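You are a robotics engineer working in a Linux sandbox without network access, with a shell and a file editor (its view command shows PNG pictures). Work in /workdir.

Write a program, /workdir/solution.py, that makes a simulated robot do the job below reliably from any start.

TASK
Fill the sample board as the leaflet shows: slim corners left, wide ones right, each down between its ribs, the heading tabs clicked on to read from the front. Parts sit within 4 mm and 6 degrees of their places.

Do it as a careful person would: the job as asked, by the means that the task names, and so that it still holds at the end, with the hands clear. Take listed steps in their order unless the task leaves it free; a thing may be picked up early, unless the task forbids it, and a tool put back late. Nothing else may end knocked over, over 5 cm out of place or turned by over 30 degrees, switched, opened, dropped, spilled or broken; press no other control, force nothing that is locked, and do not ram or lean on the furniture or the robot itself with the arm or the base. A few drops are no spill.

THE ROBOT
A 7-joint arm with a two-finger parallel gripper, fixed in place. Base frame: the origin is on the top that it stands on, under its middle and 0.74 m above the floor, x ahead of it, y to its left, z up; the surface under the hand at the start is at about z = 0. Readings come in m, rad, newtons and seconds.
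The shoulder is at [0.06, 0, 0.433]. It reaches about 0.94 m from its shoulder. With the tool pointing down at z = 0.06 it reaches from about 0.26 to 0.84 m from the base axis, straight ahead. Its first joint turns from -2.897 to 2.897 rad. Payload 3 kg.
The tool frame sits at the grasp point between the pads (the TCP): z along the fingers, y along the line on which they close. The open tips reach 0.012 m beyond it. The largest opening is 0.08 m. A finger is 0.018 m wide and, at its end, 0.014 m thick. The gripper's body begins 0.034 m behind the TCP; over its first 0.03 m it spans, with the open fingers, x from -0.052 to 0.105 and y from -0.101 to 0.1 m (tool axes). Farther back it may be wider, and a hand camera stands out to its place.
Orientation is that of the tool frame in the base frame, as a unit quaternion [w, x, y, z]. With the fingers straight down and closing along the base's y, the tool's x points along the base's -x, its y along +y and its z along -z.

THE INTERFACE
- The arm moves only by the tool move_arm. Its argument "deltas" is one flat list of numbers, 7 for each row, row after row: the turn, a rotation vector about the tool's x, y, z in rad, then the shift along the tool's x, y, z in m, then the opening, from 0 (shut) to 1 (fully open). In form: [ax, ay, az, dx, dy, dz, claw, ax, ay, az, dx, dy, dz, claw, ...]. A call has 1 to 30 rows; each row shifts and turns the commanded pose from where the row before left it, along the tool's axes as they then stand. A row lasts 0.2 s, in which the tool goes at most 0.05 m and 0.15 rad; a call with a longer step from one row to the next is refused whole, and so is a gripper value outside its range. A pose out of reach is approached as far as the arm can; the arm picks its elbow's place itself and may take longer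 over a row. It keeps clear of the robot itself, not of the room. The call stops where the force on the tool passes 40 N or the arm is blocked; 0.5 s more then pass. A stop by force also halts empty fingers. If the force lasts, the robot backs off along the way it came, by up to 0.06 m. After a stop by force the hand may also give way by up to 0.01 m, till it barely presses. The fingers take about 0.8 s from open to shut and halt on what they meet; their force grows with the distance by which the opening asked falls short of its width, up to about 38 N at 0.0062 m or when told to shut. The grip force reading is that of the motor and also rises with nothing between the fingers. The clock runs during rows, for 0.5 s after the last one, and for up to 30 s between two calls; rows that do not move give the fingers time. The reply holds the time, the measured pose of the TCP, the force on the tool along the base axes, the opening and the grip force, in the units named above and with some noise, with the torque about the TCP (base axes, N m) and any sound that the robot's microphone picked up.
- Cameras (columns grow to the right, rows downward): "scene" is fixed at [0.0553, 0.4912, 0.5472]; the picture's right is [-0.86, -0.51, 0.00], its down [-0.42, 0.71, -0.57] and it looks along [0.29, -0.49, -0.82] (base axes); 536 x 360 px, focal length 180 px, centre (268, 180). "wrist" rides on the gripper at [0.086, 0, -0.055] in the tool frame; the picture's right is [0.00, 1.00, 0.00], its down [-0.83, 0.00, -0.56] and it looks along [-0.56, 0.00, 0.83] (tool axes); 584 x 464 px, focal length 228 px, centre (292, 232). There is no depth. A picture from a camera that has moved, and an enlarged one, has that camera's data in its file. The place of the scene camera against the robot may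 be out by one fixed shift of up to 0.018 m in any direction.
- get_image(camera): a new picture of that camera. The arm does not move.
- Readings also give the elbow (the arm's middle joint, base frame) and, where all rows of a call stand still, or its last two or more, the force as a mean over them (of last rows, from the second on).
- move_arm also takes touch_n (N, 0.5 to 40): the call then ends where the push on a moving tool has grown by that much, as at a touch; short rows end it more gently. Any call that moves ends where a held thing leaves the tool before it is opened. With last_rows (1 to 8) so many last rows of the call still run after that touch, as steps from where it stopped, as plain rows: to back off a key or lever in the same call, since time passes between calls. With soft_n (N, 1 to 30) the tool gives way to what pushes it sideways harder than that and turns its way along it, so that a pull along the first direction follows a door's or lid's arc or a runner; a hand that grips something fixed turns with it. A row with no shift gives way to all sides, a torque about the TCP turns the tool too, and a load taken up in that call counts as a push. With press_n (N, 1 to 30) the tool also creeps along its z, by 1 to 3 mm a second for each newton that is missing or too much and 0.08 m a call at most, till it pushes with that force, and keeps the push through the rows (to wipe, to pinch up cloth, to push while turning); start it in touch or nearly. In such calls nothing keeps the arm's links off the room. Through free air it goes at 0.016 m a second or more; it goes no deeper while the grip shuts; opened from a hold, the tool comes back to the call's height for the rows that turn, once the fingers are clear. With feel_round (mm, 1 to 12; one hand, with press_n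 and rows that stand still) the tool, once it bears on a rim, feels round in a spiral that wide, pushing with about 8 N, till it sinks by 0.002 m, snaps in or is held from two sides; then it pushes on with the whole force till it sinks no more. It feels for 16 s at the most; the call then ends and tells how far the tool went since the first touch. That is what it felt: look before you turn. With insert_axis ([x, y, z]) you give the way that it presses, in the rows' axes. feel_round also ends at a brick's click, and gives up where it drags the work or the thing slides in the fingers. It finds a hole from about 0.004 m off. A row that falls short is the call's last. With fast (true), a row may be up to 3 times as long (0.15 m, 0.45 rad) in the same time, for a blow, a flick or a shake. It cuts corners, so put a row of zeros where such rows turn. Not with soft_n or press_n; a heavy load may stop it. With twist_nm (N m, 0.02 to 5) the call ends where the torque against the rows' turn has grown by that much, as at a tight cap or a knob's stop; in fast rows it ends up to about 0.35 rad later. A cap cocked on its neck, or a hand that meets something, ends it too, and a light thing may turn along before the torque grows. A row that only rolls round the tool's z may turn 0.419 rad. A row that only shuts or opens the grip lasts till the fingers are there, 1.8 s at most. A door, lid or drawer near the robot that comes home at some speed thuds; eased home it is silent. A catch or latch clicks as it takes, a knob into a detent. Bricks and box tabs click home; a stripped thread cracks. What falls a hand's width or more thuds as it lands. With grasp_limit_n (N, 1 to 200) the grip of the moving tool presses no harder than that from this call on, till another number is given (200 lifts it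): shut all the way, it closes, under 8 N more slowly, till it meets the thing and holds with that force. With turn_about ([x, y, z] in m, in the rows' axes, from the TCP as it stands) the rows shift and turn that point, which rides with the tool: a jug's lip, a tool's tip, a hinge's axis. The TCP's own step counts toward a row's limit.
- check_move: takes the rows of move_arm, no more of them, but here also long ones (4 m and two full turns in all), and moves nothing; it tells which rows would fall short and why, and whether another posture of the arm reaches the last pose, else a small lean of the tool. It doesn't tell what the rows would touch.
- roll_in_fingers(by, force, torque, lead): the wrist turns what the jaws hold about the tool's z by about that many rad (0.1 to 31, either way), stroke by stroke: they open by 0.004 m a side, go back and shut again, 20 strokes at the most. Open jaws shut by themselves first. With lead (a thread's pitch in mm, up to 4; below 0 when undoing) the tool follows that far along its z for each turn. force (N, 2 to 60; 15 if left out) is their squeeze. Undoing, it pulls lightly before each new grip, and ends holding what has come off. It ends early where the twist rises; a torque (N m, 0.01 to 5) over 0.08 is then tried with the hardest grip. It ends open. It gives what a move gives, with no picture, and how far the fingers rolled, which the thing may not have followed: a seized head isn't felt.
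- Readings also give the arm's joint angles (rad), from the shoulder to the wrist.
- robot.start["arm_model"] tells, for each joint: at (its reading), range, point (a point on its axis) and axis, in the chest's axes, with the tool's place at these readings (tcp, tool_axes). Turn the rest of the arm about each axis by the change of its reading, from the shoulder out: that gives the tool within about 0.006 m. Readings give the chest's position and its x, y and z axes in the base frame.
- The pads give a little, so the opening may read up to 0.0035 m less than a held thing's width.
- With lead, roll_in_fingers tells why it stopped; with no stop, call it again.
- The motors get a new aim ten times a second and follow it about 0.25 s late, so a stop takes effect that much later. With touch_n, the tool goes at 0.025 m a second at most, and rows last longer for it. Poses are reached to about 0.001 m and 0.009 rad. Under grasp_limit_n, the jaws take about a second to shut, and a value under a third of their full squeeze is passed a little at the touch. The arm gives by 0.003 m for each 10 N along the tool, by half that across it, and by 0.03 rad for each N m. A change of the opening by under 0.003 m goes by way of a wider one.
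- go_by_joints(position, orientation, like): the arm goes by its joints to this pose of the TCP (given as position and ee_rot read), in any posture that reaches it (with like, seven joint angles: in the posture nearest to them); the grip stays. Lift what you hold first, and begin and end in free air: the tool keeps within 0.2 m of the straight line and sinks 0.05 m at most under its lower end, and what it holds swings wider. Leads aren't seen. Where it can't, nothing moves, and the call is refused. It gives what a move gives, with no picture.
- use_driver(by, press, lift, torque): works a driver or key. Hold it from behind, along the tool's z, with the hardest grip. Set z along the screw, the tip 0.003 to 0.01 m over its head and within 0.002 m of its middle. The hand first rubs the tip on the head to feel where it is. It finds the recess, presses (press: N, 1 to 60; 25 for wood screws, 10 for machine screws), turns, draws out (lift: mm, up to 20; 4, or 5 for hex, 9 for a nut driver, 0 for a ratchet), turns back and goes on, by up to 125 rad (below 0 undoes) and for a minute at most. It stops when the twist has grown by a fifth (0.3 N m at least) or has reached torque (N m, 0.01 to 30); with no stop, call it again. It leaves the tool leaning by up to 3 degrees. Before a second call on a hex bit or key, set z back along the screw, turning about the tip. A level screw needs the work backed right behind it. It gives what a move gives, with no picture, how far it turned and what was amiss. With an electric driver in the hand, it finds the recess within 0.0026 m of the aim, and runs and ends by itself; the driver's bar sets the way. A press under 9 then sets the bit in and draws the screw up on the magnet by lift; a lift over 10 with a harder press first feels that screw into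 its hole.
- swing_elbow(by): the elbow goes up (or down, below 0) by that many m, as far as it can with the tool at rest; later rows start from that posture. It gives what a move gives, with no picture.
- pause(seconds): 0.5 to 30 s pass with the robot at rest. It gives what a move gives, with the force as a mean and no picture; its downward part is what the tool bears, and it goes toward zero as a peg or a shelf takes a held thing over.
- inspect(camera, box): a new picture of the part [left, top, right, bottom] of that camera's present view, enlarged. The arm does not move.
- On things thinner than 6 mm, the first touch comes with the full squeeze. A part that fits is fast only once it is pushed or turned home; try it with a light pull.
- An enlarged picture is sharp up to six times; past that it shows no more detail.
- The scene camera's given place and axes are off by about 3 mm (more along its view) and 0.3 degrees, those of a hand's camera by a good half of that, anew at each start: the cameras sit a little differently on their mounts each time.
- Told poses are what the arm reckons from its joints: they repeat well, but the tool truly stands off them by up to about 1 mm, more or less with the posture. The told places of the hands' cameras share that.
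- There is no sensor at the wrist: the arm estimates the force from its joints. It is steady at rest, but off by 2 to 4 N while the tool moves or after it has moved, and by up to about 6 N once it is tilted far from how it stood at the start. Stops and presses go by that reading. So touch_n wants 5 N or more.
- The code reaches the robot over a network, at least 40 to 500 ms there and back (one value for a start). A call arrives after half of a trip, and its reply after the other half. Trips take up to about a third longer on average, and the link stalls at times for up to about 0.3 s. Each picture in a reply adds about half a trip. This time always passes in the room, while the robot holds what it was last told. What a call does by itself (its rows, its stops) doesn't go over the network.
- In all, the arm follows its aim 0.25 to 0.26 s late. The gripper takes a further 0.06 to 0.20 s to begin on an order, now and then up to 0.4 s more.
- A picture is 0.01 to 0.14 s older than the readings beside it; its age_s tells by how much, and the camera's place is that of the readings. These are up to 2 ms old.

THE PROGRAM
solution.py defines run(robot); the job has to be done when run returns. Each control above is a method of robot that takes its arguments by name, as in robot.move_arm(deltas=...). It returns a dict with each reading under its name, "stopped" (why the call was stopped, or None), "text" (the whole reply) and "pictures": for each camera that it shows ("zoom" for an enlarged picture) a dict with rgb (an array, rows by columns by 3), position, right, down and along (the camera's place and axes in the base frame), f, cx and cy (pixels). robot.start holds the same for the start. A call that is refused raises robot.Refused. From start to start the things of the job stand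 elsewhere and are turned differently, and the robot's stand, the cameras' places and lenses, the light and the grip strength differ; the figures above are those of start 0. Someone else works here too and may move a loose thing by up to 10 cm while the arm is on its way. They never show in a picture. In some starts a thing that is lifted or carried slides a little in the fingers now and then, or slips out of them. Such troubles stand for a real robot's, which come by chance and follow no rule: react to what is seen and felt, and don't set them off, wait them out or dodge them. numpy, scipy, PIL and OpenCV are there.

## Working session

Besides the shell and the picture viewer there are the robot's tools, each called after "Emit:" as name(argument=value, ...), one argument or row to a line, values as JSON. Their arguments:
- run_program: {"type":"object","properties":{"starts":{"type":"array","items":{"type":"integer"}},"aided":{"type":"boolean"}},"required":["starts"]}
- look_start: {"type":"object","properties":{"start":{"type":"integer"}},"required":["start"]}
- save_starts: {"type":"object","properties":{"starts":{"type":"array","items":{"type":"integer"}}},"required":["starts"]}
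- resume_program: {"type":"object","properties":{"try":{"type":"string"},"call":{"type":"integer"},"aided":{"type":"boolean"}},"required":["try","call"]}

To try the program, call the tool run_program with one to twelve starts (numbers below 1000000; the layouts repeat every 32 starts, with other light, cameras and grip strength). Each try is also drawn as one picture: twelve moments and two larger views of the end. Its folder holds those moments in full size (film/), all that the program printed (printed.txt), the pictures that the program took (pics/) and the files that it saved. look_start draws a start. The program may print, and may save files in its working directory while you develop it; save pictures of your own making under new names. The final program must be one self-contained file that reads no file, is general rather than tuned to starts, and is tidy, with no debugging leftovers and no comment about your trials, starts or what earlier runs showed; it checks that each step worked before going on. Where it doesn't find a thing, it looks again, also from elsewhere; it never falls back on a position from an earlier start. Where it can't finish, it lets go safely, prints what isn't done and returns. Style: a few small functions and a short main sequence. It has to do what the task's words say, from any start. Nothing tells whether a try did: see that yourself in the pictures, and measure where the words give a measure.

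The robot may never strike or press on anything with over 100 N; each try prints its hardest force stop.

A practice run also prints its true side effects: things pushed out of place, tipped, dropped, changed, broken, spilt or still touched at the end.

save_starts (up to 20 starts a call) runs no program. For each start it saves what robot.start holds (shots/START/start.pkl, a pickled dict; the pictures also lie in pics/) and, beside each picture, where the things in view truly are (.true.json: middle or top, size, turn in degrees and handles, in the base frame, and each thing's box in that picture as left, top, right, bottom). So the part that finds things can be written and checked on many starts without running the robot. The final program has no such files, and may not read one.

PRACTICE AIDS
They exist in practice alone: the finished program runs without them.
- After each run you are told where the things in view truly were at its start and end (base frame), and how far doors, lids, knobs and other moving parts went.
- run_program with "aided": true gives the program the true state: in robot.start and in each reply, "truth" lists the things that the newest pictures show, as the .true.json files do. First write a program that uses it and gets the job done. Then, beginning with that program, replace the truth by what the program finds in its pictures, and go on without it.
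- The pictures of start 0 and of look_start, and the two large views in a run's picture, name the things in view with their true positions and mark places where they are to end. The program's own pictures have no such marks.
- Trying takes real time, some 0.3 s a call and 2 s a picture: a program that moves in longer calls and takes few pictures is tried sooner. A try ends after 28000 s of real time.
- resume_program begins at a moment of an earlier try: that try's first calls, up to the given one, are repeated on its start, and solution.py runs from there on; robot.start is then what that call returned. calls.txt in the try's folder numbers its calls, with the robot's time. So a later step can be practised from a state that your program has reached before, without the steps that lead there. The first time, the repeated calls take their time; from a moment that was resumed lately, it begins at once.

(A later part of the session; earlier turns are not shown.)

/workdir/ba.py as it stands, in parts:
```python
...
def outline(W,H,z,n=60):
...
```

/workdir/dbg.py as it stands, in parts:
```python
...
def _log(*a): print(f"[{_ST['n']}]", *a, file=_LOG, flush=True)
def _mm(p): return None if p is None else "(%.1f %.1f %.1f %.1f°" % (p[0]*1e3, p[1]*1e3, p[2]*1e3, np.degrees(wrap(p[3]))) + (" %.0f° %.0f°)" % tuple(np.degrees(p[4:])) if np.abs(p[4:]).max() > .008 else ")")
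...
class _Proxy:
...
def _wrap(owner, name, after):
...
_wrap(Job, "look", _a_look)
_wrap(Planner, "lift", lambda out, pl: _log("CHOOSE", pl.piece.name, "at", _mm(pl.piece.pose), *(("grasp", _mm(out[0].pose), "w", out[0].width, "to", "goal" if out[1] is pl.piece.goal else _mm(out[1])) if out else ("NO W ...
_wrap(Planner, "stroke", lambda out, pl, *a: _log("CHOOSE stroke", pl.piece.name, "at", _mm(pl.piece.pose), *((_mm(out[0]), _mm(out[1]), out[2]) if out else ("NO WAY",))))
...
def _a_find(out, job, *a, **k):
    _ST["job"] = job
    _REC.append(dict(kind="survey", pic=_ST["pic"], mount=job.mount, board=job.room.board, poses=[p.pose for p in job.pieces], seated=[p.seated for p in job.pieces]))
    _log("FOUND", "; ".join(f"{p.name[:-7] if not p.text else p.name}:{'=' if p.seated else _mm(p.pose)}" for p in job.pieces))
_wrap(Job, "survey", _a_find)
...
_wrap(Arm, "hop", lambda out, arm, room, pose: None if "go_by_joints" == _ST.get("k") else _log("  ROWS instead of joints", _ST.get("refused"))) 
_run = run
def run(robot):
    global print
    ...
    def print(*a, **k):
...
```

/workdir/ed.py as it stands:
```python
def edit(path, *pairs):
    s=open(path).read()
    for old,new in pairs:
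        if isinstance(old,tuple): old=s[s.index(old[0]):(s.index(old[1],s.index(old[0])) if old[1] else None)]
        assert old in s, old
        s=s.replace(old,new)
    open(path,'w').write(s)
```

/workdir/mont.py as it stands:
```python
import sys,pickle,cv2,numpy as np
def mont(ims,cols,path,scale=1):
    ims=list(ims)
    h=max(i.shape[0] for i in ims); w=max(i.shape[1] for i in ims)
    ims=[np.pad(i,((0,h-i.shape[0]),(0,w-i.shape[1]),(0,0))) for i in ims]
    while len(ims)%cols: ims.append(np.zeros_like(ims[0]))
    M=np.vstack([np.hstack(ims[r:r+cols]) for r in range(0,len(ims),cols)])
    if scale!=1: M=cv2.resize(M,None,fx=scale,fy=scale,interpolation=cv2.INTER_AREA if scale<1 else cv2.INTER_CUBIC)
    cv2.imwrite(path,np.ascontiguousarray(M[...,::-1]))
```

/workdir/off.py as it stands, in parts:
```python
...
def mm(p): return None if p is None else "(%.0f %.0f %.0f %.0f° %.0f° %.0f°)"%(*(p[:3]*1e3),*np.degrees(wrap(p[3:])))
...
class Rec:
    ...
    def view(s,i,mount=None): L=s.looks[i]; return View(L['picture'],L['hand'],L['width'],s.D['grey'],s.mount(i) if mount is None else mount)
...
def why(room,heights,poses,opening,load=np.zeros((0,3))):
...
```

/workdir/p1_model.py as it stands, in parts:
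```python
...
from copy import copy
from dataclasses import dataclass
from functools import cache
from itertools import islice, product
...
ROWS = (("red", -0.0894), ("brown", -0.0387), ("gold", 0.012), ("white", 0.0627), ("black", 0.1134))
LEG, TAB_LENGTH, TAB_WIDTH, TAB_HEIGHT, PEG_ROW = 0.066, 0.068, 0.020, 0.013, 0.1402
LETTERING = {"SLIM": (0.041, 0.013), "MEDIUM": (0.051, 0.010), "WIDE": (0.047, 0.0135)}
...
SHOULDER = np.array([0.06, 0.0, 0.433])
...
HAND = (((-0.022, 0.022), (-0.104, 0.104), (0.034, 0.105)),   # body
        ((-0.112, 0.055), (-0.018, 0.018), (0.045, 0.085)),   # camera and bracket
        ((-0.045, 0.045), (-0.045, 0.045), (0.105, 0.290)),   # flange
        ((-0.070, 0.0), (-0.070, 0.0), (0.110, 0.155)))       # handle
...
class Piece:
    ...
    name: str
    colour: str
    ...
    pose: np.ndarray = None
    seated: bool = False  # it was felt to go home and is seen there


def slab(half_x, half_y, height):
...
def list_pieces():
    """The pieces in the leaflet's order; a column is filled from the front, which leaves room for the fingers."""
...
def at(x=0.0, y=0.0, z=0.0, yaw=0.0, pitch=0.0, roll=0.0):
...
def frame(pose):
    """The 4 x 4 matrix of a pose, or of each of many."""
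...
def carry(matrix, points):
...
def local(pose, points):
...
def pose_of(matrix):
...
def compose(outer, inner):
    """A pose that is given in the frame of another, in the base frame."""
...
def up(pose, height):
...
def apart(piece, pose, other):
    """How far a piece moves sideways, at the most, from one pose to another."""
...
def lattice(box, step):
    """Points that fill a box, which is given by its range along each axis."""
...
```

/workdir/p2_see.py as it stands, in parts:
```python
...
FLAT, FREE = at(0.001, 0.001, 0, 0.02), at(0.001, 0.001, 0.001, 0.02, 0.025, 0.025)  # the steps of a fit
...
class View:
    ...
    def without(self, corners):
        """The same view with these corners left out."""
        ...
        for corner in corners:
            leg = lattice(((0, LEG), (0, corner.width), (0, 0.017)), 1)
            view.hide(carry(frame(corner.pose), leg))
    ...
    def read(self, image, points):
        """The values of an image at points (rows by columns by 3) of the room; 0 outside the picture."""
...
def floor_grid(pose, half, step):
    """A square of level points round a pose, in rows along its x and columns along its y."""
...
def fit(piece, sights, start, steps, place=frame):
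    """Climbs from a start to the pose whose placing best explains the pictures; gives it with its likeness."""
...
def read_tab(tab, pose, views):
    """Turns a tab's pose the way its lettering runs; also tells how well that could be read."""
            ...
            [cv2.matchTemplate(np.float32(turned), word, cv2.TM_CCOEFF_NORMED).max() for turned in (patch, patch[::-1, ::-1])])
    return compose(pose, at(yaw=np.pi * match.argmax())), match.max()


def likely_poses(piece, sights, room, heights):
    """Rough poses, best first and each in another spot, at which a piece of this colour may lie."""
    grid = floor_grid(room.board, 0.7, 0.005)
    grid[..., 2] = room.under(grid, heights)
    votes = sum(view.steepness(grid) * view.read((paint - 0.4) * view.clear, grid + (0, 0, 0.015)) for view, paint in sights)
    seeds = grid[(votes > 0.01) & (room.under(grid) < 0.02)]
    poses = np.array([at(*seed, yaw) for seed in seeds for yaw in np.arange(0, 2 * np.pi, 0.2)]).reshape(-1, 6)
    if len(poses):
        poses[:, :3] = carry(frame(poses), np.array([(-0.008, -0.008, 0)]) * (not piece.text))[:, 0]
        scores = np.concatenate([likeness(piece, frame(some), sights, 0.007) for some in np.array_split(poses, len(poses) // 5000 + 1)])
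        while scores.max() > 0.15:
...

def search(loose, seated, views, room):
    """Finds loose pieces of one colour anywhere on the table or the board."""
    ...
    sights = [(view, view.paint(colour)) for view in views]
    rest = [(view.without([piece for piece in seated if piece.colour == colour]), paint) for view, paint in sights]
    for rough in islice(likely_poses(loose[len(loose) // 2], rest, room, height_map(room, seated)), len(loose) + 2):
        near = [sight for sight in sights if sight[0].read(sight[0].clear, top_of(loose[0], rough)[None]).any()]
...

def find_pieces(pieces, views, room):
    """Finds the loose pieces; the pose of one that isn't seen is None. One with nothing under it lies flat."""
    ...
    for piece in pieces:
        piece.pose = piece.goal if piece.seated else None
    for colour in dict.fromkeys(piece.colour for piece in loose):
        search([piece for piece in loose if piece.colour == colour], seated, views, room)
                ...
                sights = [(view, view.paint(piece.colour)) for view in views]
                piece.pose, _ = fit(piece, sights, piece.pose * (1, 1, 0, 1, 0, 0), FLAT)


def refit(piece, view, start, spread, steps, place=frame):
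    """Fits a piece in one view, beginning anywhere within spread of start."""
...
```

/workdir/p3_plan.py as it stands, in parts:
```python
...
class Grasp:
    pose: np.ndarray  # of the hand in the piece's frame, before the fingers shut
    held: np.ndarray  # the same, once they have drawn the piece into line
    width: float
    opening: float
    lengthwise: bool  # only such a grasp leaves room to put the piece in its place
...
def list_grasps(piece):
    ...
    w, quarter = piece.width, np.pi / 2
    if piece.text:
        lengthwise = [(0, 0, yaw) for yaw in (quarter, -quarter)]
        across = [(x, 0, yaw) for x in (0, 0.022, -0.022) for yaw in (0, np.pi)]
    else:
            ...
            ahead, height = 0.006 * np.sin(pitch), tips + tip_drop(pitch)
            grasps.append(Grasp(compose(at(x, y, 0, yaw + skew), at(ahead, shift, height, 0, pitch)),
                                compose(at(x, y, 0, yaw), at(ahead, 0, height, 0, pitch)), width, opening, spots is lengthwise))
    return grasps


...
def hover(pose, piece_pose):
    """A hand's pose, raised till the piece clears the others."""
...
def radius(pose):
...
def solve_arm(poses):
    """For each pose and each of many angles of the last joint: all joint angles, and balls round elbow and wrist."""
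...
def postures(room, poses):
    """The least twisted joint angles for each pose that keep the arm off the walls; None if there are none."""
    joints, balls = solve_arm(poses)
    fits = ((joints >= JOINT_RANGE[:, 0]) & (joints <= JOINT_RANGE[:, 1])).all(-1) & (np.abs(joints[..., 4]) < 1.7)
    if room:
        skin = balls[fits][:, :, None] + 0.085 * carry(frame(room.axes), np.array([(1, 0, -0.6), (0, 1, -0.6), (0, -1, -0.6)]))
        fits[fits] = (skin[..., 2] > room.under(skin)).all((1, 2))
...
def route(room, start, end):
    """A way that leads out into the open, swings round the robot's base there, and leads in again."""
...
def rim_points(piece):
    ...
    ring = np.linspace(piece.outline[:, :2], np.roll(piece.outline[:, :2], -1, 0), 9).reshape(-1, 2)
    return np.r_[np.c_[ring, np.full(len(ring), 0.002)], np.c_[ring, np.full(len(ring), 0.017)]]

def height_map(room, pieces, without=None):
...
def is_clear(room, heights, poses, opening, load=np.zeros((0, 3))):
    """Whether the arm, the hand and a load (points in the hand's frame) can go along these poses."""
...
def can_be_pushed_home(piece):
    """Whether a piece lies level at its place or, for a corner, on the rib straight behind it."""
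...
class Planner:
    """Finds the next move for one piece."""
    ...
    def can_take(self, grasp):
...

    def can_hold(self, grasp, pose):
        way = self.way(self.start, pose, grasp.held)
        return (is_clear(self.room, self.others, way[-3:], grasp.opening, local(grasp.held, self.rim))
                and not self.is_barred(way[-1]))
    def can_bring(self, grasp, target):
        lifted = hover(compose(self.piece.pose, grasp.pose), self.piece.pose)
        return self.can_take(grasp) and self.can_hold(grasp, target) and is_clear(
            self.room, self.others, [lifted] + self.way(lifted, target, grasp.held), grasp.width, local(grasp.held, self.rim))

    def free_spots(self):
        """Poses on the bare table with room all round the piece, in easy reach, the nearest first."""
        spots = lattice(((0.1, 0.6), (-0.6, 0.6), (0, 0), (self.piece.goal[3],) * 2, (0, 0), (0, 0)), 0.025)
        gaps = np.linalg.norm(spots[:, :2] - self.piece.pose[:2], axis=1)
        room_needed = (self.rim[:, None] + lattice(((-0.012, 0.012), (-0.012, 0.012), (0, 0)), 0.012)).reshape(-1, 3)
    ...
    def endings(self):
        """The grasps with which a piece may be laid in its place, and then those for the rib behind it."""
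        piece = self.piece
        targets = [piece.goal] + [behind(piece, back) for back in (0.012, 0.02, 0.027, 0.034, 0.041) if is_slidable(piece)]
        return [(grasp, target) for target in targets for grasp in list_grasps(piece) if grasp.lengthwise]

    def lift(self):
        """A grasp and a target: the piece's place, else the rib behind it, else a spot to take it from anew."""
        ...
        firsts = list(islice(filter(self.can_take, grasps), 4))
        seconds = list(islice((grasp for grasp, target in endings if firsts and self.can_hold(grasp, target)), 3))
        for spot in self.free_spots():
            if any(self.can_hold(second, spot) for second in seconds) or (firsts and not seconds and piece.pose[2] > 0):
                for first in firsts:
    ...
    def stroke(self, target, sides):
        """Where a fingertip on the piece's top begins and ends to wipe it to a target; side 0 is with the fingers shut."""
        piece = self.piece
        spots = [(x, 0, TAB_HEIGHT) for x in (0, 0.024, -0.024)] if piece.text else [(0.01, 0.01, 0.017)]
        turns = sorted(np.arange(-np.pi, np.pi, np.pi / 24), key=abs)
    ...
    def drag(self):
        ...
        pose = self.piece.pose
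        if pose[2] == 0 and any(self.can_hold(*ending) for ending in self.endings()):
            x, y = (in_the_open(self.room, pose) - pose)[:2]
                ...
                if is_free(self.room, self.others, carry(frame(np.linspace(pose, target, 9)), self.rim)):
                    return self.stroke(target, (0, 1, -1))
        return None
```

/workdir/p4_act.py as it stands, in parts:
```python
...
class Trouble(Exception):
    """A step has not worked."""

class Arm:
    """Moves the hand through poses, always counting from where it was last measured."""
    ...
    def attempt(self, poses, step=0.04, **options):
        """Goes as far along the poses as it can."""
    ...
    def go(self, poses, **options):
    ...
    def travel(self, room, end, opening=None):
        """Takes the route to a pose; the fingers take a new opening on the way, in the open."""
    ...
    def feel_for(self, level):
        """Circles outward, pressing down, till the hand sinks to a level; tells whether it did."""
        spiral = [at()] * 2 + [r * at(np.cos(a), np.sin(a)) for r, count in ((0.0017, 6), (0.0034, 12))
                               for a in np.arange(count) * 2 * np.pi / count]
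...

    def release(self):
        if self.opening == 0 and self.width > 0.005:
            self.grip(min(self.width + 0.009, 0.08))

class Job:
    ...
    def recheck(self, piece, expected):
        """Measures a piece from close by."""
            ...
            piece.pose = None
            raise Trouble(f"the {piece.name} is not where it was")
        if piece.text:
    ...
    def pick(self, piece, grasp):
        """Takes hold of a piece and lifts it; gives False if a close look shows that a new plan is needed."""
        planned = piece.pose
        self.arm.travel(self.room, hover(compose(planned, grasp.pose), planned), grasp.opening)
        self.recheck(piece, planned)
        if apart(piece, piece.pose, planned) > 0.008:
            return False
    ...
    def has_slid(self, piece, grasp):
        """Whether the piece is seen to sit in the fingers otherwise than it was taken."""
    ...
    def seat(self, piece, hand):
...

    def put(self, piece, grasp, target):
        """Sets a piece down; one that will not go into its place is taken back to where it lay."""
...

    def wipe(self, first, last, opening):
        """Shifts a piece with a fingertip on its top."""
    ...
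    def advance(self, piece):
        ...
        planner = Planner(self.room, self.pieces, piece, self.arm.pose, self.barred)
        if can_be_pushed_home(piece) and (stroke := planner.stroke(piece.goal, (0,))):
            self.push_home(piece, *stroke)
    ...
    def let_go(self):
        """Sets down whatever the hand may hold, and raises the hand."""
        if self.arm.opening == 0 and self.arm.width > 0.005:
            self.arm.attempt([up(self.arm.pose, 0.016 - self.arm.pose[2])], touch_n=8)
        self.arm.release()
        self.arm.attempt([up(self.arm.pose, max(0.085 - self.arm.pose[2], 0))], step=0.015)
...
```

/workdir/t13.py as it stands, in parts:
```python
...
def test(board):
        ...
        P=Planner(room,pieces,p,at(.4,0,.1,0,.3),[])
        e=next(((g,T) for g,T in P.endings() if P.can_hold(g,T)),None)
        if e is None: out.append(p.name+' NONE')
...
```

```bash
cd /workdir && cat > t27.py <<'EOF'
from off import *
def gaps(p):
    out=[]
    for b in HAND:
        P=carry(frame(p),lattice(b,.01)); r=np.linalg.norm(P[:,:2]-SHOULDER[:2],axis=1); out.append('%.0f@%.0f'%(r.min()*1e3,P[r.argmin(),2]*1e3))
    J=postures(None,p[None]); j,b=solve_arm(p[None]); k=np.nanargmin(np.abs(j[0]-J[0]).sum(1)); B=b[0,k]
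    return out+['%.0f@%.0f'%(np.linalg.norm(x[:2]-SHOULDER[:2])*1e3,x[2]*1e3) for x in B[2:]],J[0].round(2)
A=[]
for d in sorted(glob.glob('runs/01[6-9]_start*')):
    try: R=Rec(int(d[5:8]),int(d.split('start')[1]))
    except Exception: continue
    for i,L in R.looks.items():
        p=pose_of(L['hand'])
        if radius(p)<.26 and p[2]<.1 and postures(None,p[None]) is not None:
            g,J=gaps(p); A.append((min(int(x.split('@')[0]) for x in g),d[5:],mm(p),g,J))
for a in sorted(A,key=lambda a:a[0])[:30:2]: print(*a[1:])
print()
for p in [at(.233,.12,.062,np.radians(-46),.3),at(.231,.109,.064,np.radians(-42),.3),at(.233,.005,.064,np.radians(-44),.3)]: print(mm(p),*gaps(p))
EOF
python t27.py
```

```text
017_start2 (217 -18 64 -19° 31° 0°) ['154@104', '84@161', '171@177', '152@194', '202@284', '253@270'] [ 0.09  0.48 -0.08  2.92  0.67  0.34 -0.36]
017_start7 (186 52 60 24° 46° -0°) ['145@99', '91@172', '180@165', '167@187', '224@267', '234@268'] [ 0.4   0.55 -0.    2.83 -0.03  0.56  0.01]
017_start10 (210 -107 60 35° 31° -0°) ['92@100', '155@177', '150@173', '183@190', '173@250', '220@212'] [ 0.64  0.73 -0.38  2.92  0.94  0.1  -1.29]
019_start21 (217 -32 63 -30° 40° 0°) ['156@103', '100@169', '184@172', '168@192', '222@278', '250@279'] [-0.43  0.5   0.11  2.86  0.19  0.47  0.01]
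019_start13 (228 7 63 40° 31° -0°) ['133@103', '104@160', '161@176', '166@193', '203@285', '163@290'] [ 0.37  0.48 -0.22  2.92 -0.66  0.28  0.14]
017_start2 (216 -19 62 -18° 46° 0°) ['163@102', '109@174', '198@168', '184@189', '243@270', '262@271'] [-0.27  0.54  0.06  2.79  0.09  0.61  0.01]
017_start10 (219 143 63 -41° 32° -0°) ['111@104', '194@141', '173@176', '144@194', '173@250', '154@288'] [-0.54  0.75  0.43  2.92 -0.77  0.    1.34]
017_start10 (219 144 63 -41° 32° 0°) ['112@103', '194@178', '173@176', '145@193', '172@250', '156@288'] [-0.53  0.75  0.43  2.92 -0.74 -0.01  1.31]
018_start10 (201 -120 60 20° 40° 0°) ['112@100', '147@167', '170@169', '194@189', '209@272', '191@256'] [ 0.3   0.62 -0.49  2.88 -0.2   0.32 -0.34]
017_start5 (253 58 64 44° 17° -0°) ['168@103', '113@140', '173@178', '171@190', '196@276', '257@257'] [ 0.75  0.52 -0.05  2.92  0.94  0.   -1.01]
017_start5 (254 57 63 44° 17° 0°) ['168@102', '114@139', '174@176', '173@189', '196@275', '255@256'] [ 0.75  0.52 -0.07  2.92  0.9   0.01 -0.99]
018_start5 (254 58 60 44° 17° 0°) ['169@99', '114@137', '174@174', '173@186', '194@273', '252@255'] [ 0.71  0.53 -0.04  2.92  0.87 -0.01 -0.96]
019_start13 (210 -116 60 -37° 32° 0°) ['189@100', '118@157', '207@173', '188@190', '224@282', '235@282'] [-0.65  0.48 -0.01  2.86 -0.01  0.35 -0.01]
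017_start10 (175 163 76 18° 17° -0°) ['150@115', '121@152', '165@189', '135@202', '200@281', '140@302'] [ 0.24  0.5   0.2   2.92 -1.16  0.07  1.29]
017_start10 (176 163 78 4° 17° 0°) ['127@116', '140@154', '159@191', '125@203', '197@276', '133@298'] [ 0.24  0.52  0.14  2.92 -1.25 -0.02  1.54]

(233 120 62 -46° 17° 0°) ['106@101', '190@162', '164@176', '138@188', '174@252', '114@273'] [ 0.35  0.67 -0.24  2.92 -1.03 -0.46  1.89]
(231 109 64 -42° 17° 0°) ['101@103', '177@136', '156@178', '127@190', '177@255', '114@276'] [ 0.32  0.66 -0.26  2.92 -1.1  -0.43  1.84]
(233 5 64 -44° 17° 0°) ['112@103', '109@140', '134@178', '102@190', '185@262', '116@284'] [-0.15  0.63 -0.31  2.92 -1.28 -0.29  1.56]
```

```bash
cd /workdir && for f in p1_model p2_see p3_plan p4_act; do cp $f.py old/${f}_e.py; done; cat > t22.py <<'EOF'
from off import *
from collections import defaultdict
def relief(corner,pose,view):
    face = floor_grid(compose(pose, at(LEG / 2, LEG / 2, 0.016)), LEG / 2, 0.0005)
    light, width = view.read(view.tint, face)[..., 2], round(corner.width / 0.0005)
    clear=view.read(view.clear,face)
    lines = []; cl=[]
    for legs,c in ((light,clear), (light.T,clear.T)):
        slope = np.diff(np.median(legs[width:-8, :width + 1], 0))
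        profile = np.cumsum(slope - np.median(slope))
        lines.append((np.minimum(profile[:-6], profile[6:]) - profile[3:-3]).max()); cl.append(c[width:-8,:width+1].mean())
    return lines,cl
if __name__=='__main__':
  D=defaultdict(list); P={p.name:p for p in list_pieces()}; CL=[]
  for d in sorted(sum((glob.glob(f'runs/{int(a):03d}_start*') for a in sys.argv[1:]),[])):
    run,s=int(d[5:8]),int(d.split('start')[1])
    R=Rec(run,s)
    for i,F in R.fits.items():
        if F['piece'] in P and not F['held'] and F['fit'][2]==0 and F['score']>.3:
            p=P[F['piece']]
            if p.text: m=read_tab(p,F['fit'],[R.view(i)])[1]; D[p.name].append((m*100,0,f'{run}/{s}/{i}')); continue
            r,cl=relief(p,F['fit'],R.view(i)); r=np.array(r)*1e3; D[F['piece']].append((r.max(),r.min(),f'{run}/{s}/{i}')); CL.append(cl)
  for k in P:
    if k in D: print(k[:-7] or k,' '.join(f'{a:.0f}/{b:.0f}' for a,b,c in sorted(D[k])[:10]),sorted(D[k])[0][2])
  print(np.sort(np.min(CL,1))[:12].round(2),np.sort(np.max(CL,1))[:12].round(2))
EOF
python t22.py 19
```

```text
slim red 114/89 130/130 164/97 243/222 19/20/11
slim brown 153/131 163/125 257/39 259/171 19/21/14
slim gold 521/486 564/333 642/441 671/421 19/20/17
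slim white 87/34 91/49 93/40 94/54 107/18 125/46 164/58 19/13/34
slim black 155/96 161/120 219/82 466/303 19/21/23
medium red 291/141 295/263 364/106 573/462 19/13/40
medium brown 213/183 269/87 308/89 486/98 19/13/43
medium gold 459/90 464/56 491/54 540/52 19/13/46
medium white 121/35 159/39 160/23 179/51 19/20/35
medium black 263/165 277/237 290/76 362/193 402/94 464/75 558/245 19/13/52
wide red 130/56 146/71 218/109 233/185 238/42 240/164 279/122 286/128 288/248 298/117 19/21/53
wide brown 117/98 165/133 175/24 176/166 215/73 228/114 237/123 253/95 294/199 323/275 19/13/72
wide gold 311/85 342/105 485/165 488/101 19/20/60
wide white 69/15 91/24 128/36 158/16 19/21/65
wide black 130/122 152/111 178/101 209/125 19/13/82
s 86/0 86/0 89/0 89/0 89/0 89/0 90/0 90/0 19/21/72
med 68/0 73/0 73/0 75/0 75/0 77/0 77/0 79/0 19/13/90
w 77/0 77/0 78/0 79/0 80/0 80/0 80/0 80/0 81/0 81/0 19/19/90
[0.32 0.36 1.   1.   1.   1.   1.   1.   1.   1.   1.   1.  ] [1. 1. 1. 1. 1. 1. 1. 1. 1. 1. 1. 1.]
```

```bash
cd /workdir && cat > e1.py <<'EOF'
from ed import edit
edit('p1_model.py',
("from dataclasses import dataclass\n","from dataclasses import dataclass, replace\n"),
("    seated: bool = False  # it was felt to go home and is seen there\n",
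 "    lie: str = \"up\"      # or \"over\", or \"standing\" on the outer side of the leg that its pose has along x\n    seated: bool = False  # it was felt to go home and is seen there\n"),
("LEG, TAB_LENGTH, TAB_WIDTH, TAB_HEIGHT, PEG_ROW = 0.066, 0.068, 0.020, 0.013, 0.1402","LEG, THICKNESS, TAB_LENGTH, TAB_WIDTH, TAB_HEIGHT, PEG_ROW = 0.066, 0.017, 0.068, 0.020, 0.013, 0.1402"),
)
edit('p2_see.py',
("(0, corner.width), (0, 0.017)), 1)","(0, corner.width), (0, THICKNESS)), 1)"),
("""    return compose(pose, at(yaw=np.pi * match.argmax())), match.max()
""","""    return compose(pose, at(yaw=np.pi * match.argmax())), match.max()


def shows_moulding(corner, view):
    \"\"\"Whether a dark line runs along one of a corner's legs; its back has none.\"\"\"
    face = floor_grid(compose(corner.pose, at(LEG / 2, LEG / 2, 0.016)), LEG / 2, 0.0005)
    light, width = view.read(view.tint, face)[..., 2], round(corner.width / 0.0005)
    across = np.median(np.array([light, light.T])[:, width:-8, :width + 1], 1)
    return (np.minimum(across[:, :-6], across[:, 6:]) - across[:, 3:-3]).max() > 0.035
"""),
("np.array([(-0.008, -0.008, 0)]) * (not piece.text))[:, 0]","-middle[None])[:, 0]"),
("    if len(poses):\n        poses[:, :3]","    if len(poses):\n        middle = piece.outline[::len(piece.outline) // 2, :3].mean(0) * (1, 1, 0)\n        poses[:, :3]"),
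("def search(loose, seated, views, room):","def search(loose, known, views, room):"),
("view.without([piece for piece in seated if piece.colour == colour])","view.without([piece for piece in known if piece.colour == colour])"),
("height_map(room, seated)), len(loose)","height_map(room, known)), len(loose)"),
("def find_pieces(pieces, views, room):","""def search_standing(corner, known, views, room):
    \"\"\"Finds a corner that stands on its side, by its lower leg.\"\"\"
    leg = replace(corner, outline=slab((LEG - corner.width) / 2, THICKNESS / 2, corner.width))
    search([leg], known, views, room)
    if leg.pose is not None:
        corner.pose, corner.lie = compose(leg.pose * (1, 1, 1, 1, 0, 0), at(-(LEG + corner.width) / 2, THICKNESS / 2)), "standing"


def find_pieces(pieces, views, room):"""),
("        piece.pose = piece.goal if piece.seated else None\n","        piece.pose, piece.lie = piece.goal if piece.seated else None, \"up\"\n"),
("""                piece.pose, _ = fit(piece, sights, piece.pose * (1, 1, 0, 1, 0, 0), FLAT)
""","""                piece.pose, _ = fit(piece, sights, piece.pose * (1, 1, 0, 1, 0, 0), FLAT)
        elif piece.pose is None and not piece.text:
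            search_standing(piece, [other for other in pieces if other.pose is not None], views, room)
"""),
)
edit('p3_plan.py',
("""    held: np.ndarray  # the same, once they have drawn the piece into line
""","""    held: np.ndarray  # the same, once they have drawn the piece into line
    laid: np.ndarray  # the same, as the piece is set down
"""),
("""            grasps.append(Grasp(compose(at(x, y, 0, yaw + skew), at(ahead, shift, height, 0, pitch)),
                                compose(at(x, y, 0, yaw), at(ahead, 0, height, 0, pitch)), width, opening, spots is lengthwise))
    return grasps
""","""            pose = compose(at(x, y, 0, yaw + skew), at(ahead, shift, height, 0, pitch))
            held = compose(at(x, y, 0, yaw), at(ahead, 0, height, 0, pitch))
            grasps.append(Grasp(pose, held, held, width, opening, spots is lengthwise))
    return grasps


@cache
def turning_grasp(piece):
    \"\"\"The hold with which a tab is rolled onto its next side, or a corner is stood up to be tipped over.\"\"\"
    w, quarter = piece.width, np.pi / 2
    if piece.text:
        held = at(0, -0.003, 0.018, quarter, -0.4)
        return Grasp(held, held, at(0, 0.01, 0.0185, quarter, 0.85), TAB_LENGTH, 0.08, True)
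    held = at(0.061, w / 2, 0.018, 0, 0.8)
    return Grasp(held, held, at(w / 2, 0.001, 0.061, -quarter, -0.77), w, w + 0.013, False)
"""),
("(np.abs(joints[..., 4]) < 1.7)\n","(np.abs(joints[..., 4]) < 1.7)\n    fits &= np.linalg.norm(balls[..., -1, :2] - SHOULDER[:2], axis=-1) > 0.132\n"),
("keep the arm off the walls; None","keep the arm off itself and the walls; None"),
("np.full(len(ring), 0.017)]]","np.full(len(ring), THICKNESS)]]"),
("""    def can_hold(self, grasp, pose):
        way = self.way(self.start, pose, grasp.held)
""","""    def can_hold(self, grasp, pose, grip):
        way = self.way(self.start, pose, grip)
"""),
("self.can_hold(grasp, target) and is_clear(\n            self.room, self.others, [lifted] + self.way(lifted, target, grasp.held)","self.can_hold(grasp, target, grasp.laid) and is_clear(\n            self.room, self.others, [lifted] + self.way(lifted, target, grasp.laid)"),
("""        spots = lattice(((0.1, 0.6), (-0.6, 0.6), (0, 0), (self.piece.goal[3],) * 2, (0, 0), (0, 0)), 0.025)
""","""        turns = np.arange(0, 2 * np.pi, np.pi / 4) if self.piece.lie == "over" else [0]
        places = lattice(((0.1, 0.6), (-0.6, 0.6)), 0.025)
        spots = np.array([at(x, y, 0, self.piece.goal[3] + turn) for x, y in places for turn in turns])
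"""),
("""and then those for the rib behind it.\"\"\"
        piece = self.piece
""","""and then those for the rib behind it.\"\"\"
        piece = self.piece
        if piece.lie == "over":
            return [(turning_grasp(piece), spot) for spot in islice(self.free_spots(), 400)]
"""),
("if firsts and self.can_hold(grasp, target)), 3))","if firsts and self.can_hold(grasp, target, grasp.laid)), 3))"),
("self.can_hold(second, spot) for","self.can_hold(second, spot, second.held) for"),
("any(self.can_hold(*ending) for ending in self.endings())","any(self.can_hold(grasp, target, grasp.laid) for grasp, target in self.endings())"),
("else [(0.01, 0.01, 0.017)]","else [(0.01, 0.01, THICKNESS)]"),
("""                    return self.stroke(target, (0, 1, -1))
        return None
""","""                    return self.stroke(target, (0, 1, -1))
        return None

    def topple(self):
        \"\"\"The way of the fingers, one at each end of a standing corner, that tips it over.\"\"\"
        middle = at((LEG + self.piece.width) / 2, -THICKNESS / 2, 0.052)
        for side, yaw, pitch in product((1, -1), (np.pi / 2, -np.pi / 2), (0, 0.3)):
            first, last = (compose(self.piece.pose, middle + at(0, side * y, 0, yaw, pitch)) for y in (-0.04, 0.03))
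            way = [up(first, 0.04), first, last, up(last, 0.04)]
            if is_clear(self.room, self.others, route(self.room, self.start, way[0]) + way[1:], 0.052):
                return way
        return None
"""),
)
edit('p4_act.py',
("((0.0017, 6), (0.0034, 12))","((0.0017, 6), (0.0034, 12), (0.005, 16))"),
("""        \"\"\"Measures a piece from close by.\"\"\"""","""        \"\"\"Measures a piece from close by, and sees whether one on the table shows its face.\"\"\""""),
("""        if piece.text:
            piece.pose, _ = read_tab(piece, piece.pose, [view])
""","""        turned, match = read_tab(piece, piece.pose, [view]) if piece.text else (piece.pose, shows_moulding(piece, view))
        if match > 0.45:
            piece.pose = turned
        elif piece.pose[2] == 0:
            piece.lie = "over"
"""),
("        planned = piece.pose\n","        planned, lie = piece.pose, piece.lie\n"),
("if apart(piece, piece.pose, planned) > 0.008:","if apart(piece, piece.pose, planned) > 0.008 or piece.lie != lie:"),
(("    def put(self","    def wipe("),'''    def set_down(self, target, grip):
        hand = compose(target, grip)
        self.arm.travel(self.room, hover(hand, target))
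        self.arm.attempt([up(hand, 0.011), up(hand, 0.0005)], touch_n=8)

    def put(self, piece, grasp, target):
        """Brings the held piece to rest at a target."""
        hand = compose(target, grasp.laid)
        self.arm.travel(self.room, hover(hand, target))
        if target[2] > 0 and self.has_slid(piece, grasp):
            raise Misfit(f"the {piece.name} has slid in the fingers")
        self.arm.attempt([up(hand, 0.011)], touch_n=8)
        if target is not piece.goal:
            self.arm.attempt([up(hand, 0.0005)], touch_n=8)
        elif not self.seat(piece, hand):
            self.arm.go([hover(hand, target)], step=0.015)
            raise Misfit(f"the {piece.name} does not go into its place")

    def take_back(self, piece, grasp):
        """Brings the held piece to rest where it lay."""
        hand = compose(piece.pose, grasp.pose)
        self.arm.travel(self.room, hover(hand, piece.pose))
        self.arm.attempt([up(hand, 0.0005)], touch_n=8)

    def leave(self, piece, grasp, target):
        """Lets go of a piece and sees how it lies."""
        self.arm.release()
        self.arm.go([hover(self.arm.pose, target)], step=0.015)
        turned = grasp.laid is not grasp.held
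        if turned and not piece.text:
            piece.pose, piece.lie = target, "standing"
            return
        piece.seated, piece.lie = target is piece.goal, "up" if turned else piece.lie
        self.recheck(piece, target)
        if piece.seated and apart(piece, piece.pose, target) > 0.0065:
            piece.pose = None  # the board may have crept

    def move(self, piece, grasp, target):
        """Picks and puts. A pose that the arm can't get to is barred from later plans."""
        aim = compose(piece.pose, grasp.pose)
        try:
            if self.pick(piece, grasp):
                aim = compose(target, grasp.laid)
                self.put(piece, grasp, target)
                self.leave(piece, grasp, target)
        except Trouble as trouble:
            if not isinstance(trouble, Misfit) and "left the tool" not in str(trouble):
                self.barred.append(aim)
            if self.arm.is_holding():
                self.take_back(piece, grasp)
            raise

'''),
("""    def set_down(self, target, grip):
        hand = compose(target, grip)
        self.arm.travel(self.room, hover(hand, target))
        self.arm.attempt([up(hand, 0.011), up(hand, 0.0005)], touch_n=8)

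""",""),
('''class Arm:''','''class Misfit(Trouble):
    """A piece is not as it should be; the arm is not at fault."""


class Arm:'''),
('raise Trouble(f"the {piece.name} is not where it was")','raise Misfit(f"the {piece.name} is not where it was")'),
("""    def release(self):
        if self.opening == 0 and self.width > 0.005:
""","""    def is_holding(self):
        return self.opening == 0 and self.width > 0.005

    def release(self):
        if self.is_holding():
"""),
("""        if self.arm.opening == 0 and self.arm.width > 0.005:
            self.arm.attempt([up(self.arm.pose, 0.016 - self.arm.pose[2])], touch_n=8)
""","""        if self.arm.is_holding():
            self.arm.attempt([up(self.arm.pose, 0.016 - self.arm.pose[2])], touch_n=8)
"""),
("""        if can_be_pushed_home(piece) and""","""        if piece.lie == "standing":
            if way := planner.topple():
                self.arm.travel(self.room, way[0], 0.052)
                self.arm.go(way[1:], step=0.008)
                piece.pose = None
            return bool(way)
        if can_be_pushed_home(piece) and"""),
)
EOF
python e1.py && ./build.sh && cat t7.py
```

```text
1190 solution.py
from off import *
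def dry(run,s):
    job=Rec(run,s).job(); print('START',s,mm(job.room.board),[p.name for p in job.pieces if p.pose is None or p.pose[2]!=0],flush=True)
    for p in job.pieces:
        if p.pose is None: continue
        for k in range(5):
            t0=time.time(); P=Planner(job.room,job.pieces,p,job.arm.pose,[])
            if can_be_pushed_home(p):
                plan=P.stroke(p.goal,(0,)); print('      slide',plan and mm(plan[0])); break
            plan=P.lift()
            if plan:
                g,T=plan
                if T is not p.goal and (V or T[2]>0): print('   ',p.name,mm(p.pose),'grasp',mm(g.pose),'->',mm(T) if T[2]==0 else 'behind %.0f'%(np.linalg.norm((T-p.goal)[:2])*1e3),'%.1fs'%(time.time()-t0))
                p.pose=T
                if T is p.goal: break
            else:
                plan=P.drag(); print('    DRAG',p.name,mm(p.pose),plan and (mm(plan[0]),mm(plan[1]),plan[2]),'%.1fs'%(time.time()-t0))
                if not plan: break
                p.pose=p.pose+plan[1]-plan[0]; p.pose[2]=0; p.pose[4:]=0
        else: print('    LOOP',p.name)
        p.pose=p.goal
V=0
for s in sys.argv[2:]: dry(int(sys.argv[1]),int(s))
```

```bash
cd /workdir && python - <<'EOF'
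from ed import edit
edit('p4_act.py',("self.arm.go(way[1:], step=0.008)","self.arm.go(way[1:], touch_n=12)"))
edit('t13.py',("P.can_hold(g,T)","P.can_hold(g,T,g.laid)"))
edit('dbg.py',("_run = run\n","""_wrap(Planner, "topple", lambda out, pl: _log("CHOOSE topple", pl.piece.name, "at", _mm(pl.piece.pose), *((_mm(out[1]), _mm(out[2])) if out else ("NO WAY",))))
_wrap(Job, "recheck", lambda out, job, p, e: p.lie == "up" or _log("LIE", p.name, p.lie))
_run = run
"""),("'=' if p.seated else _mm(p.pose)}\"","'=' if p.seated else _mm(p.pose)}{'' if p.lie == 'up' else p.lie}\""),
("\"CHOOSE\", pl.piece.name, \"at\"","\"CHOOSE\", pl.piece.name, pl.piece.lie, \"at\""))
EOF
cat > t28.py <<'EOF'
from off import *
# dry run of the turning over of each piece
for s in sys.argv[2:]:
    job=Rec(int(sys.argv[1]),int(s)).job(); print('START',s)
    for p in job.pieces:
        if p.pose is None: continue
        p.lie='over'; out=[]
        for k in range(4):
            t0=time.time(); P=Planner(job.room,job.pieces,p,job.arm.pose,[])
            if p.lie=='standing':
                w=P.topple(); out.append('topple %s'%(w and mm(w[2]-w[1]))); break
            plan=P.lift()
            if not plan: out.append('NONE %.0fs'%(time.time()-t0)); break
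            g,T=plan; p.pose=T; turned=g.laid is not g.held
            out.append('%s %s %.0fs'%('turn' if turned else 'stage',mm(T)[:-7],time.time()-t0))
            if turned:
                if p.text: break
                p.lie='standing'
        print('  ',p.name[:-7] or p.name,*out,flush=True)
        p.pose=p.goal; p.lie='up'
EOF
(timeout 550 python t13.py > o13.txt 2>&1 &) ; timeout 550 python t28.py 19 13 20; cat o13.txt
```

```text
START 13
   slim red NONE 1s
   slim brown NONE 1s
   slim gold NONE 2s
   slim white NONE 2s
   slim black NONE 2s
   medium red NONE 2s
   medium brown NONE 2s
   medium gold NONE 2s
   medium white NONE 2s
   medium black NONE 2s
   wide red NONE 2s
   wide brown NONE 2s
   wide gold NONE 1s
   wide white NONE 2s
   wide black NONE 1s
   s stage (550 -50 0 -1° 1s turn (500 -25 0 44° 0s
   med stage (300 450 0 179° 1s turn (250 450 0 -1° 0s
   w stage (550 -150 0 134° 0s stage (550 -100 0 -1° 0s stage (550 -150 0 179° 0s turn (500 -125 0 -1° 0s
START 20
   slim red NONE 2s
   slim brown NONE 2s
   slim gold NONE 2s
   slim white NONE 2s
   slim black NONE 2s
   medium red NONE 2s
   medium brown NONE 2s
   medium gold NONE 2s
   medium white NONE 2s
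   medium black NONE 1s
   wide red NONE 2s
   wide brown NONE 2s
   wide gold NONE 1s
   wide white NONE 1s
   wide black NONE 1s
   s turn (475 -250 0 -44° 0s
   med stage (425 350 0 -179° 1s stage (375 350 0 -179° 0s turn (375 400 0 -89° 0s
   w turn (550 -125 0 136° 0s
0 (349 233 0 3° 0° 0°) []
1 (293 234 0 1° 0° 0°) ['wide red 34 p0.70']
2 (363 286 0 -3° 0° 0°) []
3 (347 -163 0 -49° 0° 0°) []
4 (308 232 0 0° 0° 0°) ['wide red 20 p0.70']
5 (367 -73 0 -1° 0° 0°) []
6 (332 137 0 -1° 0° 0°) ['wide red 12 p0.55']
7 (344 331 0 -1° 0° 0°) []
8 (354 296 0 -1° 0° 0°) []
9 (302 249 0 1° 0° 0°) ['wide red 20 p0.70']
10 (272 280 0 4° 0° 0°) ['wide red 34 p0.55']
11 (334 140 0 -5° 0° 0°) ['wide red 12 p0.70']
12 (356 35 0 4° 0° 0°) []
13 (303 242 0 -1° 0° 0°) ['wide red 20 p0.70']
```

```bash
cd /workdir && cat > t29.py <<'EOF'
from off import *
from collections import Counter
job=Rec(19,13).job(); p=job.pieces[12]
for q in job.pieces[:12]: q.pose=q.goal
p.lie='over'; P=Planner(job.room,job.pieces,p,job.arm.pose,[]); g=turning_grasp(p)
E=P.endings(); print(len(E))
C=Counter(); D=Counter()
for _,T in E:
    C[why(job.room,P.others,P.way(P.start,T,g.laid)[-3:],g.opening,local(g.held,P.rim))[:8]]+=1
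    D[why(job.room,P.others,P.way(P.start,T,g.held)[-3:],g.opening,local(g.held,P.rim))[:8]]+=1
print(C,D)
T=E[0][1]; print(mm(T)); L=carry(frame(compose(T,g.laid)),local(g.held,P.rim)); print(local(T,L).min(0),local(T,L).max(0))
EOF
python t29.py
```

```text
400
Counter({'load 4/5': 109, 'load 5/6': 57, 'load 6/7': 49, 'load 7/8': 26, 'hand0 8/': 16, 'hand2 6/': 15, 'hand0 9/': 14, 'hand2 7/': 14, 'hand2 5/': 12, 'load 8/9': 11, 'hand0 10': 8, 'hand0 6/': 7, 'hand0 7/': 7, 'load 9/1': 6, 'hand2 8/': 6, 'hand1 4/': 6, 'hand2 4/': 6, 'hand1 7/': 6, 'hand1 5/': 4, 'hand1 6/': 4, 'hand1 8/': 4, 'load 10/': 4, 'hand0 5/': 3, 'load 11/': 2, 'hand1 9/': 2, 'hand2 9/': 1, 'hand2 10': 1}) Counter({'ok': 79, 'joint 6 ': 40, 'hand1 4/': 21, 'hand2 4/': 20, 'hand2 7/': 19, 'hand2 5/': 18, 'hand2 6/': 17, 'hand0 9/': 16, 'hand0 10': 16, 'hand0 6/': 15, 'hand0 7/': 14, 'hand0 8/': 14, 'hand2 8/': 11, 'hand0 5/': 10, 'jump': 10, 'hand0 11': 10, 'hand1 5/': 8, 'hand2 9/': 8, 'hand1 6/': 7, 'walls at': 6, 'hand1 7/': 6, 'hand2 10': 6, 'hand2 1/': 5, 'fing2 4/': 5, 'hand0 4/': 5, 'fing1 4/': 2, 'hand1 8/': 2, 'hand1 9/': 2, 'hand0 12': 2, 'joint 2 ': 1, 'hand2 2/': 1, 'hand2 3/': 1, 'hand2 0/': 1, 'fing3 4/': 1, 'fing3 6/': 1})
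(525 -50 0 89° 0° 0°)
[ 0.         -0.01500398 -0.00001272] [0.066      0.00004858 0.0659992 ]
```

```bash
cd /workdir && python - <<'EOF'
from ed import edit
edit('p3_plan.py',("    held = at(0.061, w / 2, 0.018, 0, 0.8)\n","    held = at(0.0608, w / 2, 0.018, 0, 0.8)\n"))
EOF
timeout 550 python t28.py 19 13 20; cat o13.txt | tail -18
```

```text
START 13
   slim red stage (200 500 0 179° 1s turn (150 500 0 -136° 1s topple (49 -50 0 0° 0° 0°)
   slim brown stage (200 500 0 179° 1s turn (150 500 0 -136° 1s topple (49 -50 0 0° 0° 0°)
   slim gold stage (325 -200 0 44° 1s stage (350 -150 0 89° 2s stage (300 -150 0 44° 1s stage (350 -150 0 89° 2s
   slim white turn (175 500 0 -46° 1s topple (50 49 0 0° 0° 0°)
   slim black stage (350 -150 0 89° 1s stage (300 -150 0 44° 1s stage (350 -150 0 89° 2s stage (300 -150 0 44° 1s
   medium red stage (350 -50 0 44° 1s turn (350 -100 0 -1° 0s topple (1 70 0 0° 0° 0°)
   medium brown stage (450 -75 0 89° 1s stage (400 -75 0 -1° 3s turn (350 -75 0 -91° 0s topple (70 -1 0 0° 0° 0°)
   medium gold stage (200 500 0 179° 1s turn (150 500 0 -91° 0s topple (70 -1 0 0° 0° 0°)
   medium white stage (275 450 0 44° 1s turn (225 450 0 -1° 0s topple (1 70 0 0° 0° 0°)
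   medium black stage (450 -75 0 89° 3s stage (400 -75 0 -1° 3s turn (350 -75 0 -91° 0s topple (70 -1 0 0° 0° 0°)
   wide red turn (300 450 0 -1° 1s topple (1 70 0 0° 0° 0°)
   wide brown stage (300 450 0 44° 1s turn (250 450 0 -1° 0s topple (1 70 0 0° 0° 0°)
   wide gold stage (525 -50 0 134° 1s stage (450 -75 0 89° 1s stage (400 -75 0 -1° 3s turn (350 -75 0 -91° 0s
   wide white stage (300 450 0 44° 1s turn (250 450 0 -1° 0s topple (1 70 0 0° 0° 0°)
   wide black stage (425 -175 0 44° 1s turn (375 -175 0 -1° 0s topple None
   s stage (550 -50 0 -1° 1s turn (500 -25 0 44° 0s
   med stage (300 450 0 179° 1s turn (250 450 0 -1° 0s
   w stage (550 -150 0 134° 0s stage (550 -100 0 -1° 0s stage (550 -150 0 179° 0s turn (500 -125 0 -1° 0s
START 20
   slim red stage (325 400 0 136° 1s turn (400 375 0 1° 0s topple (-2 70 0 0° 0° 0°)
   slim brown stage (250 450 0 1° 1s turn (300 450 0 91° 0s topple (-70 -2 0 0° 0° 0°)
   slim gold stage (325 -275 0 46° 1s stage (375 -300 0 91° 2s stage (325 -275 0 46° 1s stage (375 -300 0 91° 3s
   slim white turn (350 400 0 -89° 1s topple (70 2 0 0° 0° 0°)
   slim black stage (300 -175 0 91° 1s stage (275 -225 0 1° 1s stage (300 -175 0 91° 2s stage (275 -225 0 1° 1s
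   medium red stage (350 -100 0 -44° 1s turn (325 -150 0 1° 0s topple (-2 70 0 0° 0° 0°)
   medium brown stage (450 -175 0 91° 1s stage (400 -175 0 46° 1s turn (400 -125 0 1° 0s topple (-2 70 0 0° 0° 0°)
   medium gold stage (400 375 0 46° 1s turn (400 325 0 91° 0s topple (-70 -2 0 0° 0° 0°)
   medium white turn (225 350 0 91° 0s topple (-70 -2 0 0° 0° 0°)
   medium black stage (275 -225 0 1° 1s turn (375 -125 0 1° 1s topple (-2 70 0 0° 0° 0°)
   wide red turn (425 350 0 91° 0s topple (-70 -2 0 0° 0° 0°)
   wide brown stage (425 350 0 46° 1s turn (375 350 0 1° 0s topple (-2 70 0 0° 0° 0°)
   wide gold stage (475 -125 0 -44° 1s turn (425 -125 0 1° 0s topple (-2 70 0 0° 0° 0°)
   wide white stage (350 425 0 -44° 0s turn (300 425 0 91° 0s topple (-70 -2 0 0° 0° 0°)
   wide black stage (475 -300 0 91° 0s stage (425 -300 0 46° 0s turn (450 -200 0 1° 1s topple (-2 70 0 0° 0° 0°)
   s turn (475 -250 0 -44° 0s
   med stage (425 350 0 -179° 1s stage (375 350 0 -179° 0s turn (375 400 0 -89° 0s
   w turn (550 -125 0 136° 0s
14 (363 -67 0 0° 0° 0°) []
15 (360 236 0 -2° 0° 0°) []
16 (357 245 0 0° 0° 0°) []
17 (302 231 0 0° 0° 0°) ['wide red 20 p0.70']
18 (361 132 0 2° 0° 0°) []
19 (309 238 0 3° 0° 0°) ['wide red 27 p0.70']
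20 (324 137 0 1° 0° 0°) ['medium red 12 p0.55', 'wide red 12 p0.70']
21 (308 288 0 -5° 0° 0°) []
22 (287 283 0 -5° 0° 0°) ['wide red 12 p0.55']
23 (298 241 0 2° 0° 0°) ['wide red 27 p0.55']
24 (292 279 0 0° 0° 0°) ['wide red 20 p0.55']
25 (356 133 0 -3° 0° 0°) []
26 (356 239 0 3° 0° 0°) []
27 (270 283 0 0° 0° 0°) ['wide red 34 p0.55']
28 (354 -66 0 -5° 0° 0°) []
29 (329 125 0 1° 0° 0°) ['medium red 20 p0.30']
30 (288 238 0 -2° 0° 0°) ['wide red 34 p0.70']
31 (369 36 0 -1° 0° 0°) []
```

```bash
cd /workdir && cat > t29.py <<'EOF'
from off import *
from collections import Counter
job=Rec(19,13).job(); p=job.pieces[2]
for q in job.pieces[:2]: q.pose=q.goal
p.lie='over'; p.pose=at(.35,-.15,0,np.radians(89)); P=Planner(job.room,job.pieces,p,job.arm.pose,[]); g=turning_grasp(p)
E=P.endings(); print(len(E),P.can_take(g))
C=Counter()
for _,T in E:
    if P.can_hold(g,T,g.laid):
        lifted=hover(compose(p.pose,g.pose),p.pose)
        print(mm(T),why(job.room,P.others,[lifted]+P.way(lifted,T,g.laid),g.width,local(g.held,P.rim)))
print(sorted({(round(T[0]*1e3),round(T[1]*1e3)) for _,T in E}))
EOF
python t29.py | cut -c1-900 | tail -32
```

```text
(125 475 0 44° 0° 0°) load 32/47 [0.231 0.388 0.032] h=0.033
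(125 475 0 89° 0° 0°) load 32/46 [0.215 0.387 0.032] h=0.033
(200 500 0 44° 0° 0°) jump
(175 500 0 -46° 0° 0°) load 30/43 [0.267 0.351 0.032] h=0.033
(175 500 0 -136° 0° 0°) load 30/43 [0.242 0.347 0.032] h=0.033
(175 500 0 44° 0° 0°) jump
(175 500 0 -1° 0° 0°) ok
(175 500 0 89° 0° 0°) load 26/44 [0.263 0.355 0.029] h=0.033
(100 475 0 134° 0° 0°) load 32/46 [0.209 0.349 0.032] h=0.033
(100 475 0 -91° 0° 0°) load 30/43 [0.204 0.352 0.032] h=0.033
(100 475 0 -1° 0° 0°) load 30/44 [0.204 0.35  0.032] h=0.033
(100 475 0 44° 0° 0°) load 32/47 [0.209 0.348 0.032] h=0.033
(100 475 0 89° 0° 0°) load 32/46 [0.208 0.349 0.032] h=0.033
(150 500 0 89° 0° 0°) load 30/44 [0.25  0.364 0.032] h=0.033
(150 500 0 -1° 0° 0°) load 30/44 [0.245 0.366 0.032] h=0.033
(150 500 0 44° 0° 0°) load 30/45 [0.25  0.364 0.032] h=0.033
(150 500 0 -46° 0° 0°) load 30/44 [0.247 0.364 0.032] h=0.033
(150 500 0 134° 0° 0°) load 30/44 [0.245 0.357 0.032] h=0.033
(125 500 0 134° 0° 0°) load 29/44 [0.184 0.381 0.031] h=0.033
(125 500 0 -136° 0° 0°) load 30/44 [0.175 0.321 0.032] h=0.033
(125 500 0 -91° 0° 0°) load 30/44 [0.214 0.315 0.032] h=0.033
(125 500 0 -46° 0° 0°) load 30/44 [0.242 0.326 0.032] h=0.033
(125 500 0 -1° 0° 0°) load 30/44 [0.261 0.344 0.032] h=0.033
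(125 500 0 44° 0° 0°) load 33/48 [0.234 0.381 0.032] h=0.033
(125 500 0 89° 0° 0°) load 33/47 [0.223 0.398 0.032] h=0.033
(100 500 0 134° 0° 0°) load 32/47 [0.174 0.391 0.032] h=0.033
(100 500 0 -46° 0° 0°) load 30/44 [0.227 0.319 0.032] h=0.033
(100 500 0 -1° 0° 0°) load 31/45 [0.25  0.34  0.032] h=0.033
(100 500 0 89° 0° 0°) load 32/47 [0.214 0.392 0.032] h=0.033
(100 500 0 -91° 0° 0°) load 30/44 [0.204 0.34  0.032] h=0.033
(100 500 0 44° 0° 0°) load 33/48 [0.217 0.391 0.032] h=0.033
[(100, 300), (100, 325), (100, 350), (100, 375), (100, 400), (100, 425), (100, 450), (100, 475), (100, 500), (125, 275), (125, 300), (125, 325), (125, 350), (125, 375), (125, 400), (125, 425), (125, 450), (125, 475), (125, 500), (150, 450), (150, 475), (150, 500), (175, 450), (175, 475), (175, 500), (200, 450), (200, 475), (200, 500), (225, -250), (225, 450), (225, 475), (275, -250), (275, -225), (275, -200), (300, -250), (300, -225), (300, -200), (300, -175), (300, -150), (325, -250), (325, -225), (325, -200), (325, -100), (350, -250), (350, -225), (350, -200), (350, -100), (350, -75), (375, -250), (375, -225), (375, -200), (375, -100), (375, -75), (400, -175), (400, -150), (400, -125), (400, -100), (400, -75), (475, -200), (475, -150), (475, -125), (500, -250), (500, -225), (500, -200), (500, -175), (500, -150), (500, -125), (525, -225), (525, -200), (525, -175), (525, -150), (525, -10
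```

```bash
cd /workdir && cat > t29.py <<'EOF'
from off import *
from collections import Counter
job=Rec(19,13).job(); p=job.pieces[2]
for q in job.pieces[:2]: q.pose=q.goal
for pose in [at(.35,-.15,0,np.radians(89)),at(.3,-.15,0,np.radians(44))]:
  p.lie='over'; p.pose=pose; P=Planner(job.room,job.pieces,p,job.arm.pose,[]); g=turning_grasp(p)
  E=P.endings(); print(len(E),P.can_take(g), why(job.room,P.heights,P.way(P.start,p.pose,g.pose),g.opening), why(job.room,P.others,P.way(P.start,p.pose,g.pose)[-3:],g.opening))
  C=Counter()
  for _,T in E:
    if P.can_hold(g,T,g.laid):
        lifted=hover(compose(p.pose,g.pose),p.pose)
        C[why(job.room,P.others,[lifted]+P.way(lifted,T,g.laid),g.width,local(g.held,P.rim))[:5]]+=1
  print(C)
  C=Counter(why(job.room,P.others,P.way(P.start,T,g.laid)[-3:],g.opening,local(g.held,P.rim))[:5] for _,T in E if T[1]<0); print(C)
print([mm(q.pose) for q in job.pieces if q.pose[1]<.05], job.room.right, mm(job.room.axes))
EOF
python t29.py | cut -c1-900 | tail -32
```

```text
208 False jump ok
Counter({'load ': 61, 'joint': 12, 'jump': 9, 'ok': 4})
Counter({'hand0': 40, 'ok': 17, 'hand2': 14, 'joint': 11, 'hand1': 7, 'jump': 4, 'load ': 1})
225 True ok ok
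Counter({'load ': 63, 'jump': 13, 'joint': 7})
Counter({'hand0': 45, 'hand2': 20, 'ok': 14, 'joint': 14, 'hand1': 13, 'jump': 4, 'load ': 1})
['(300 -150 0 44° 0° 0°)', '(251 -17 0 129° 0° 0°)', '(401 -14 0 131° 0° 0°)', '(471 -14 0 136° 0° 0°)', '(259 -143 0 144° 0° 0°)', '(542 -14 0 138° 0° 0°)', '(475 -173 0 135° 0° 0°)', '(643 -102 0 -80° 0° 0°)', '(580 -113 0 -100° 0° 0°)'] -0.27670017866229135 (0 0 0 0° 0° 0°)
```

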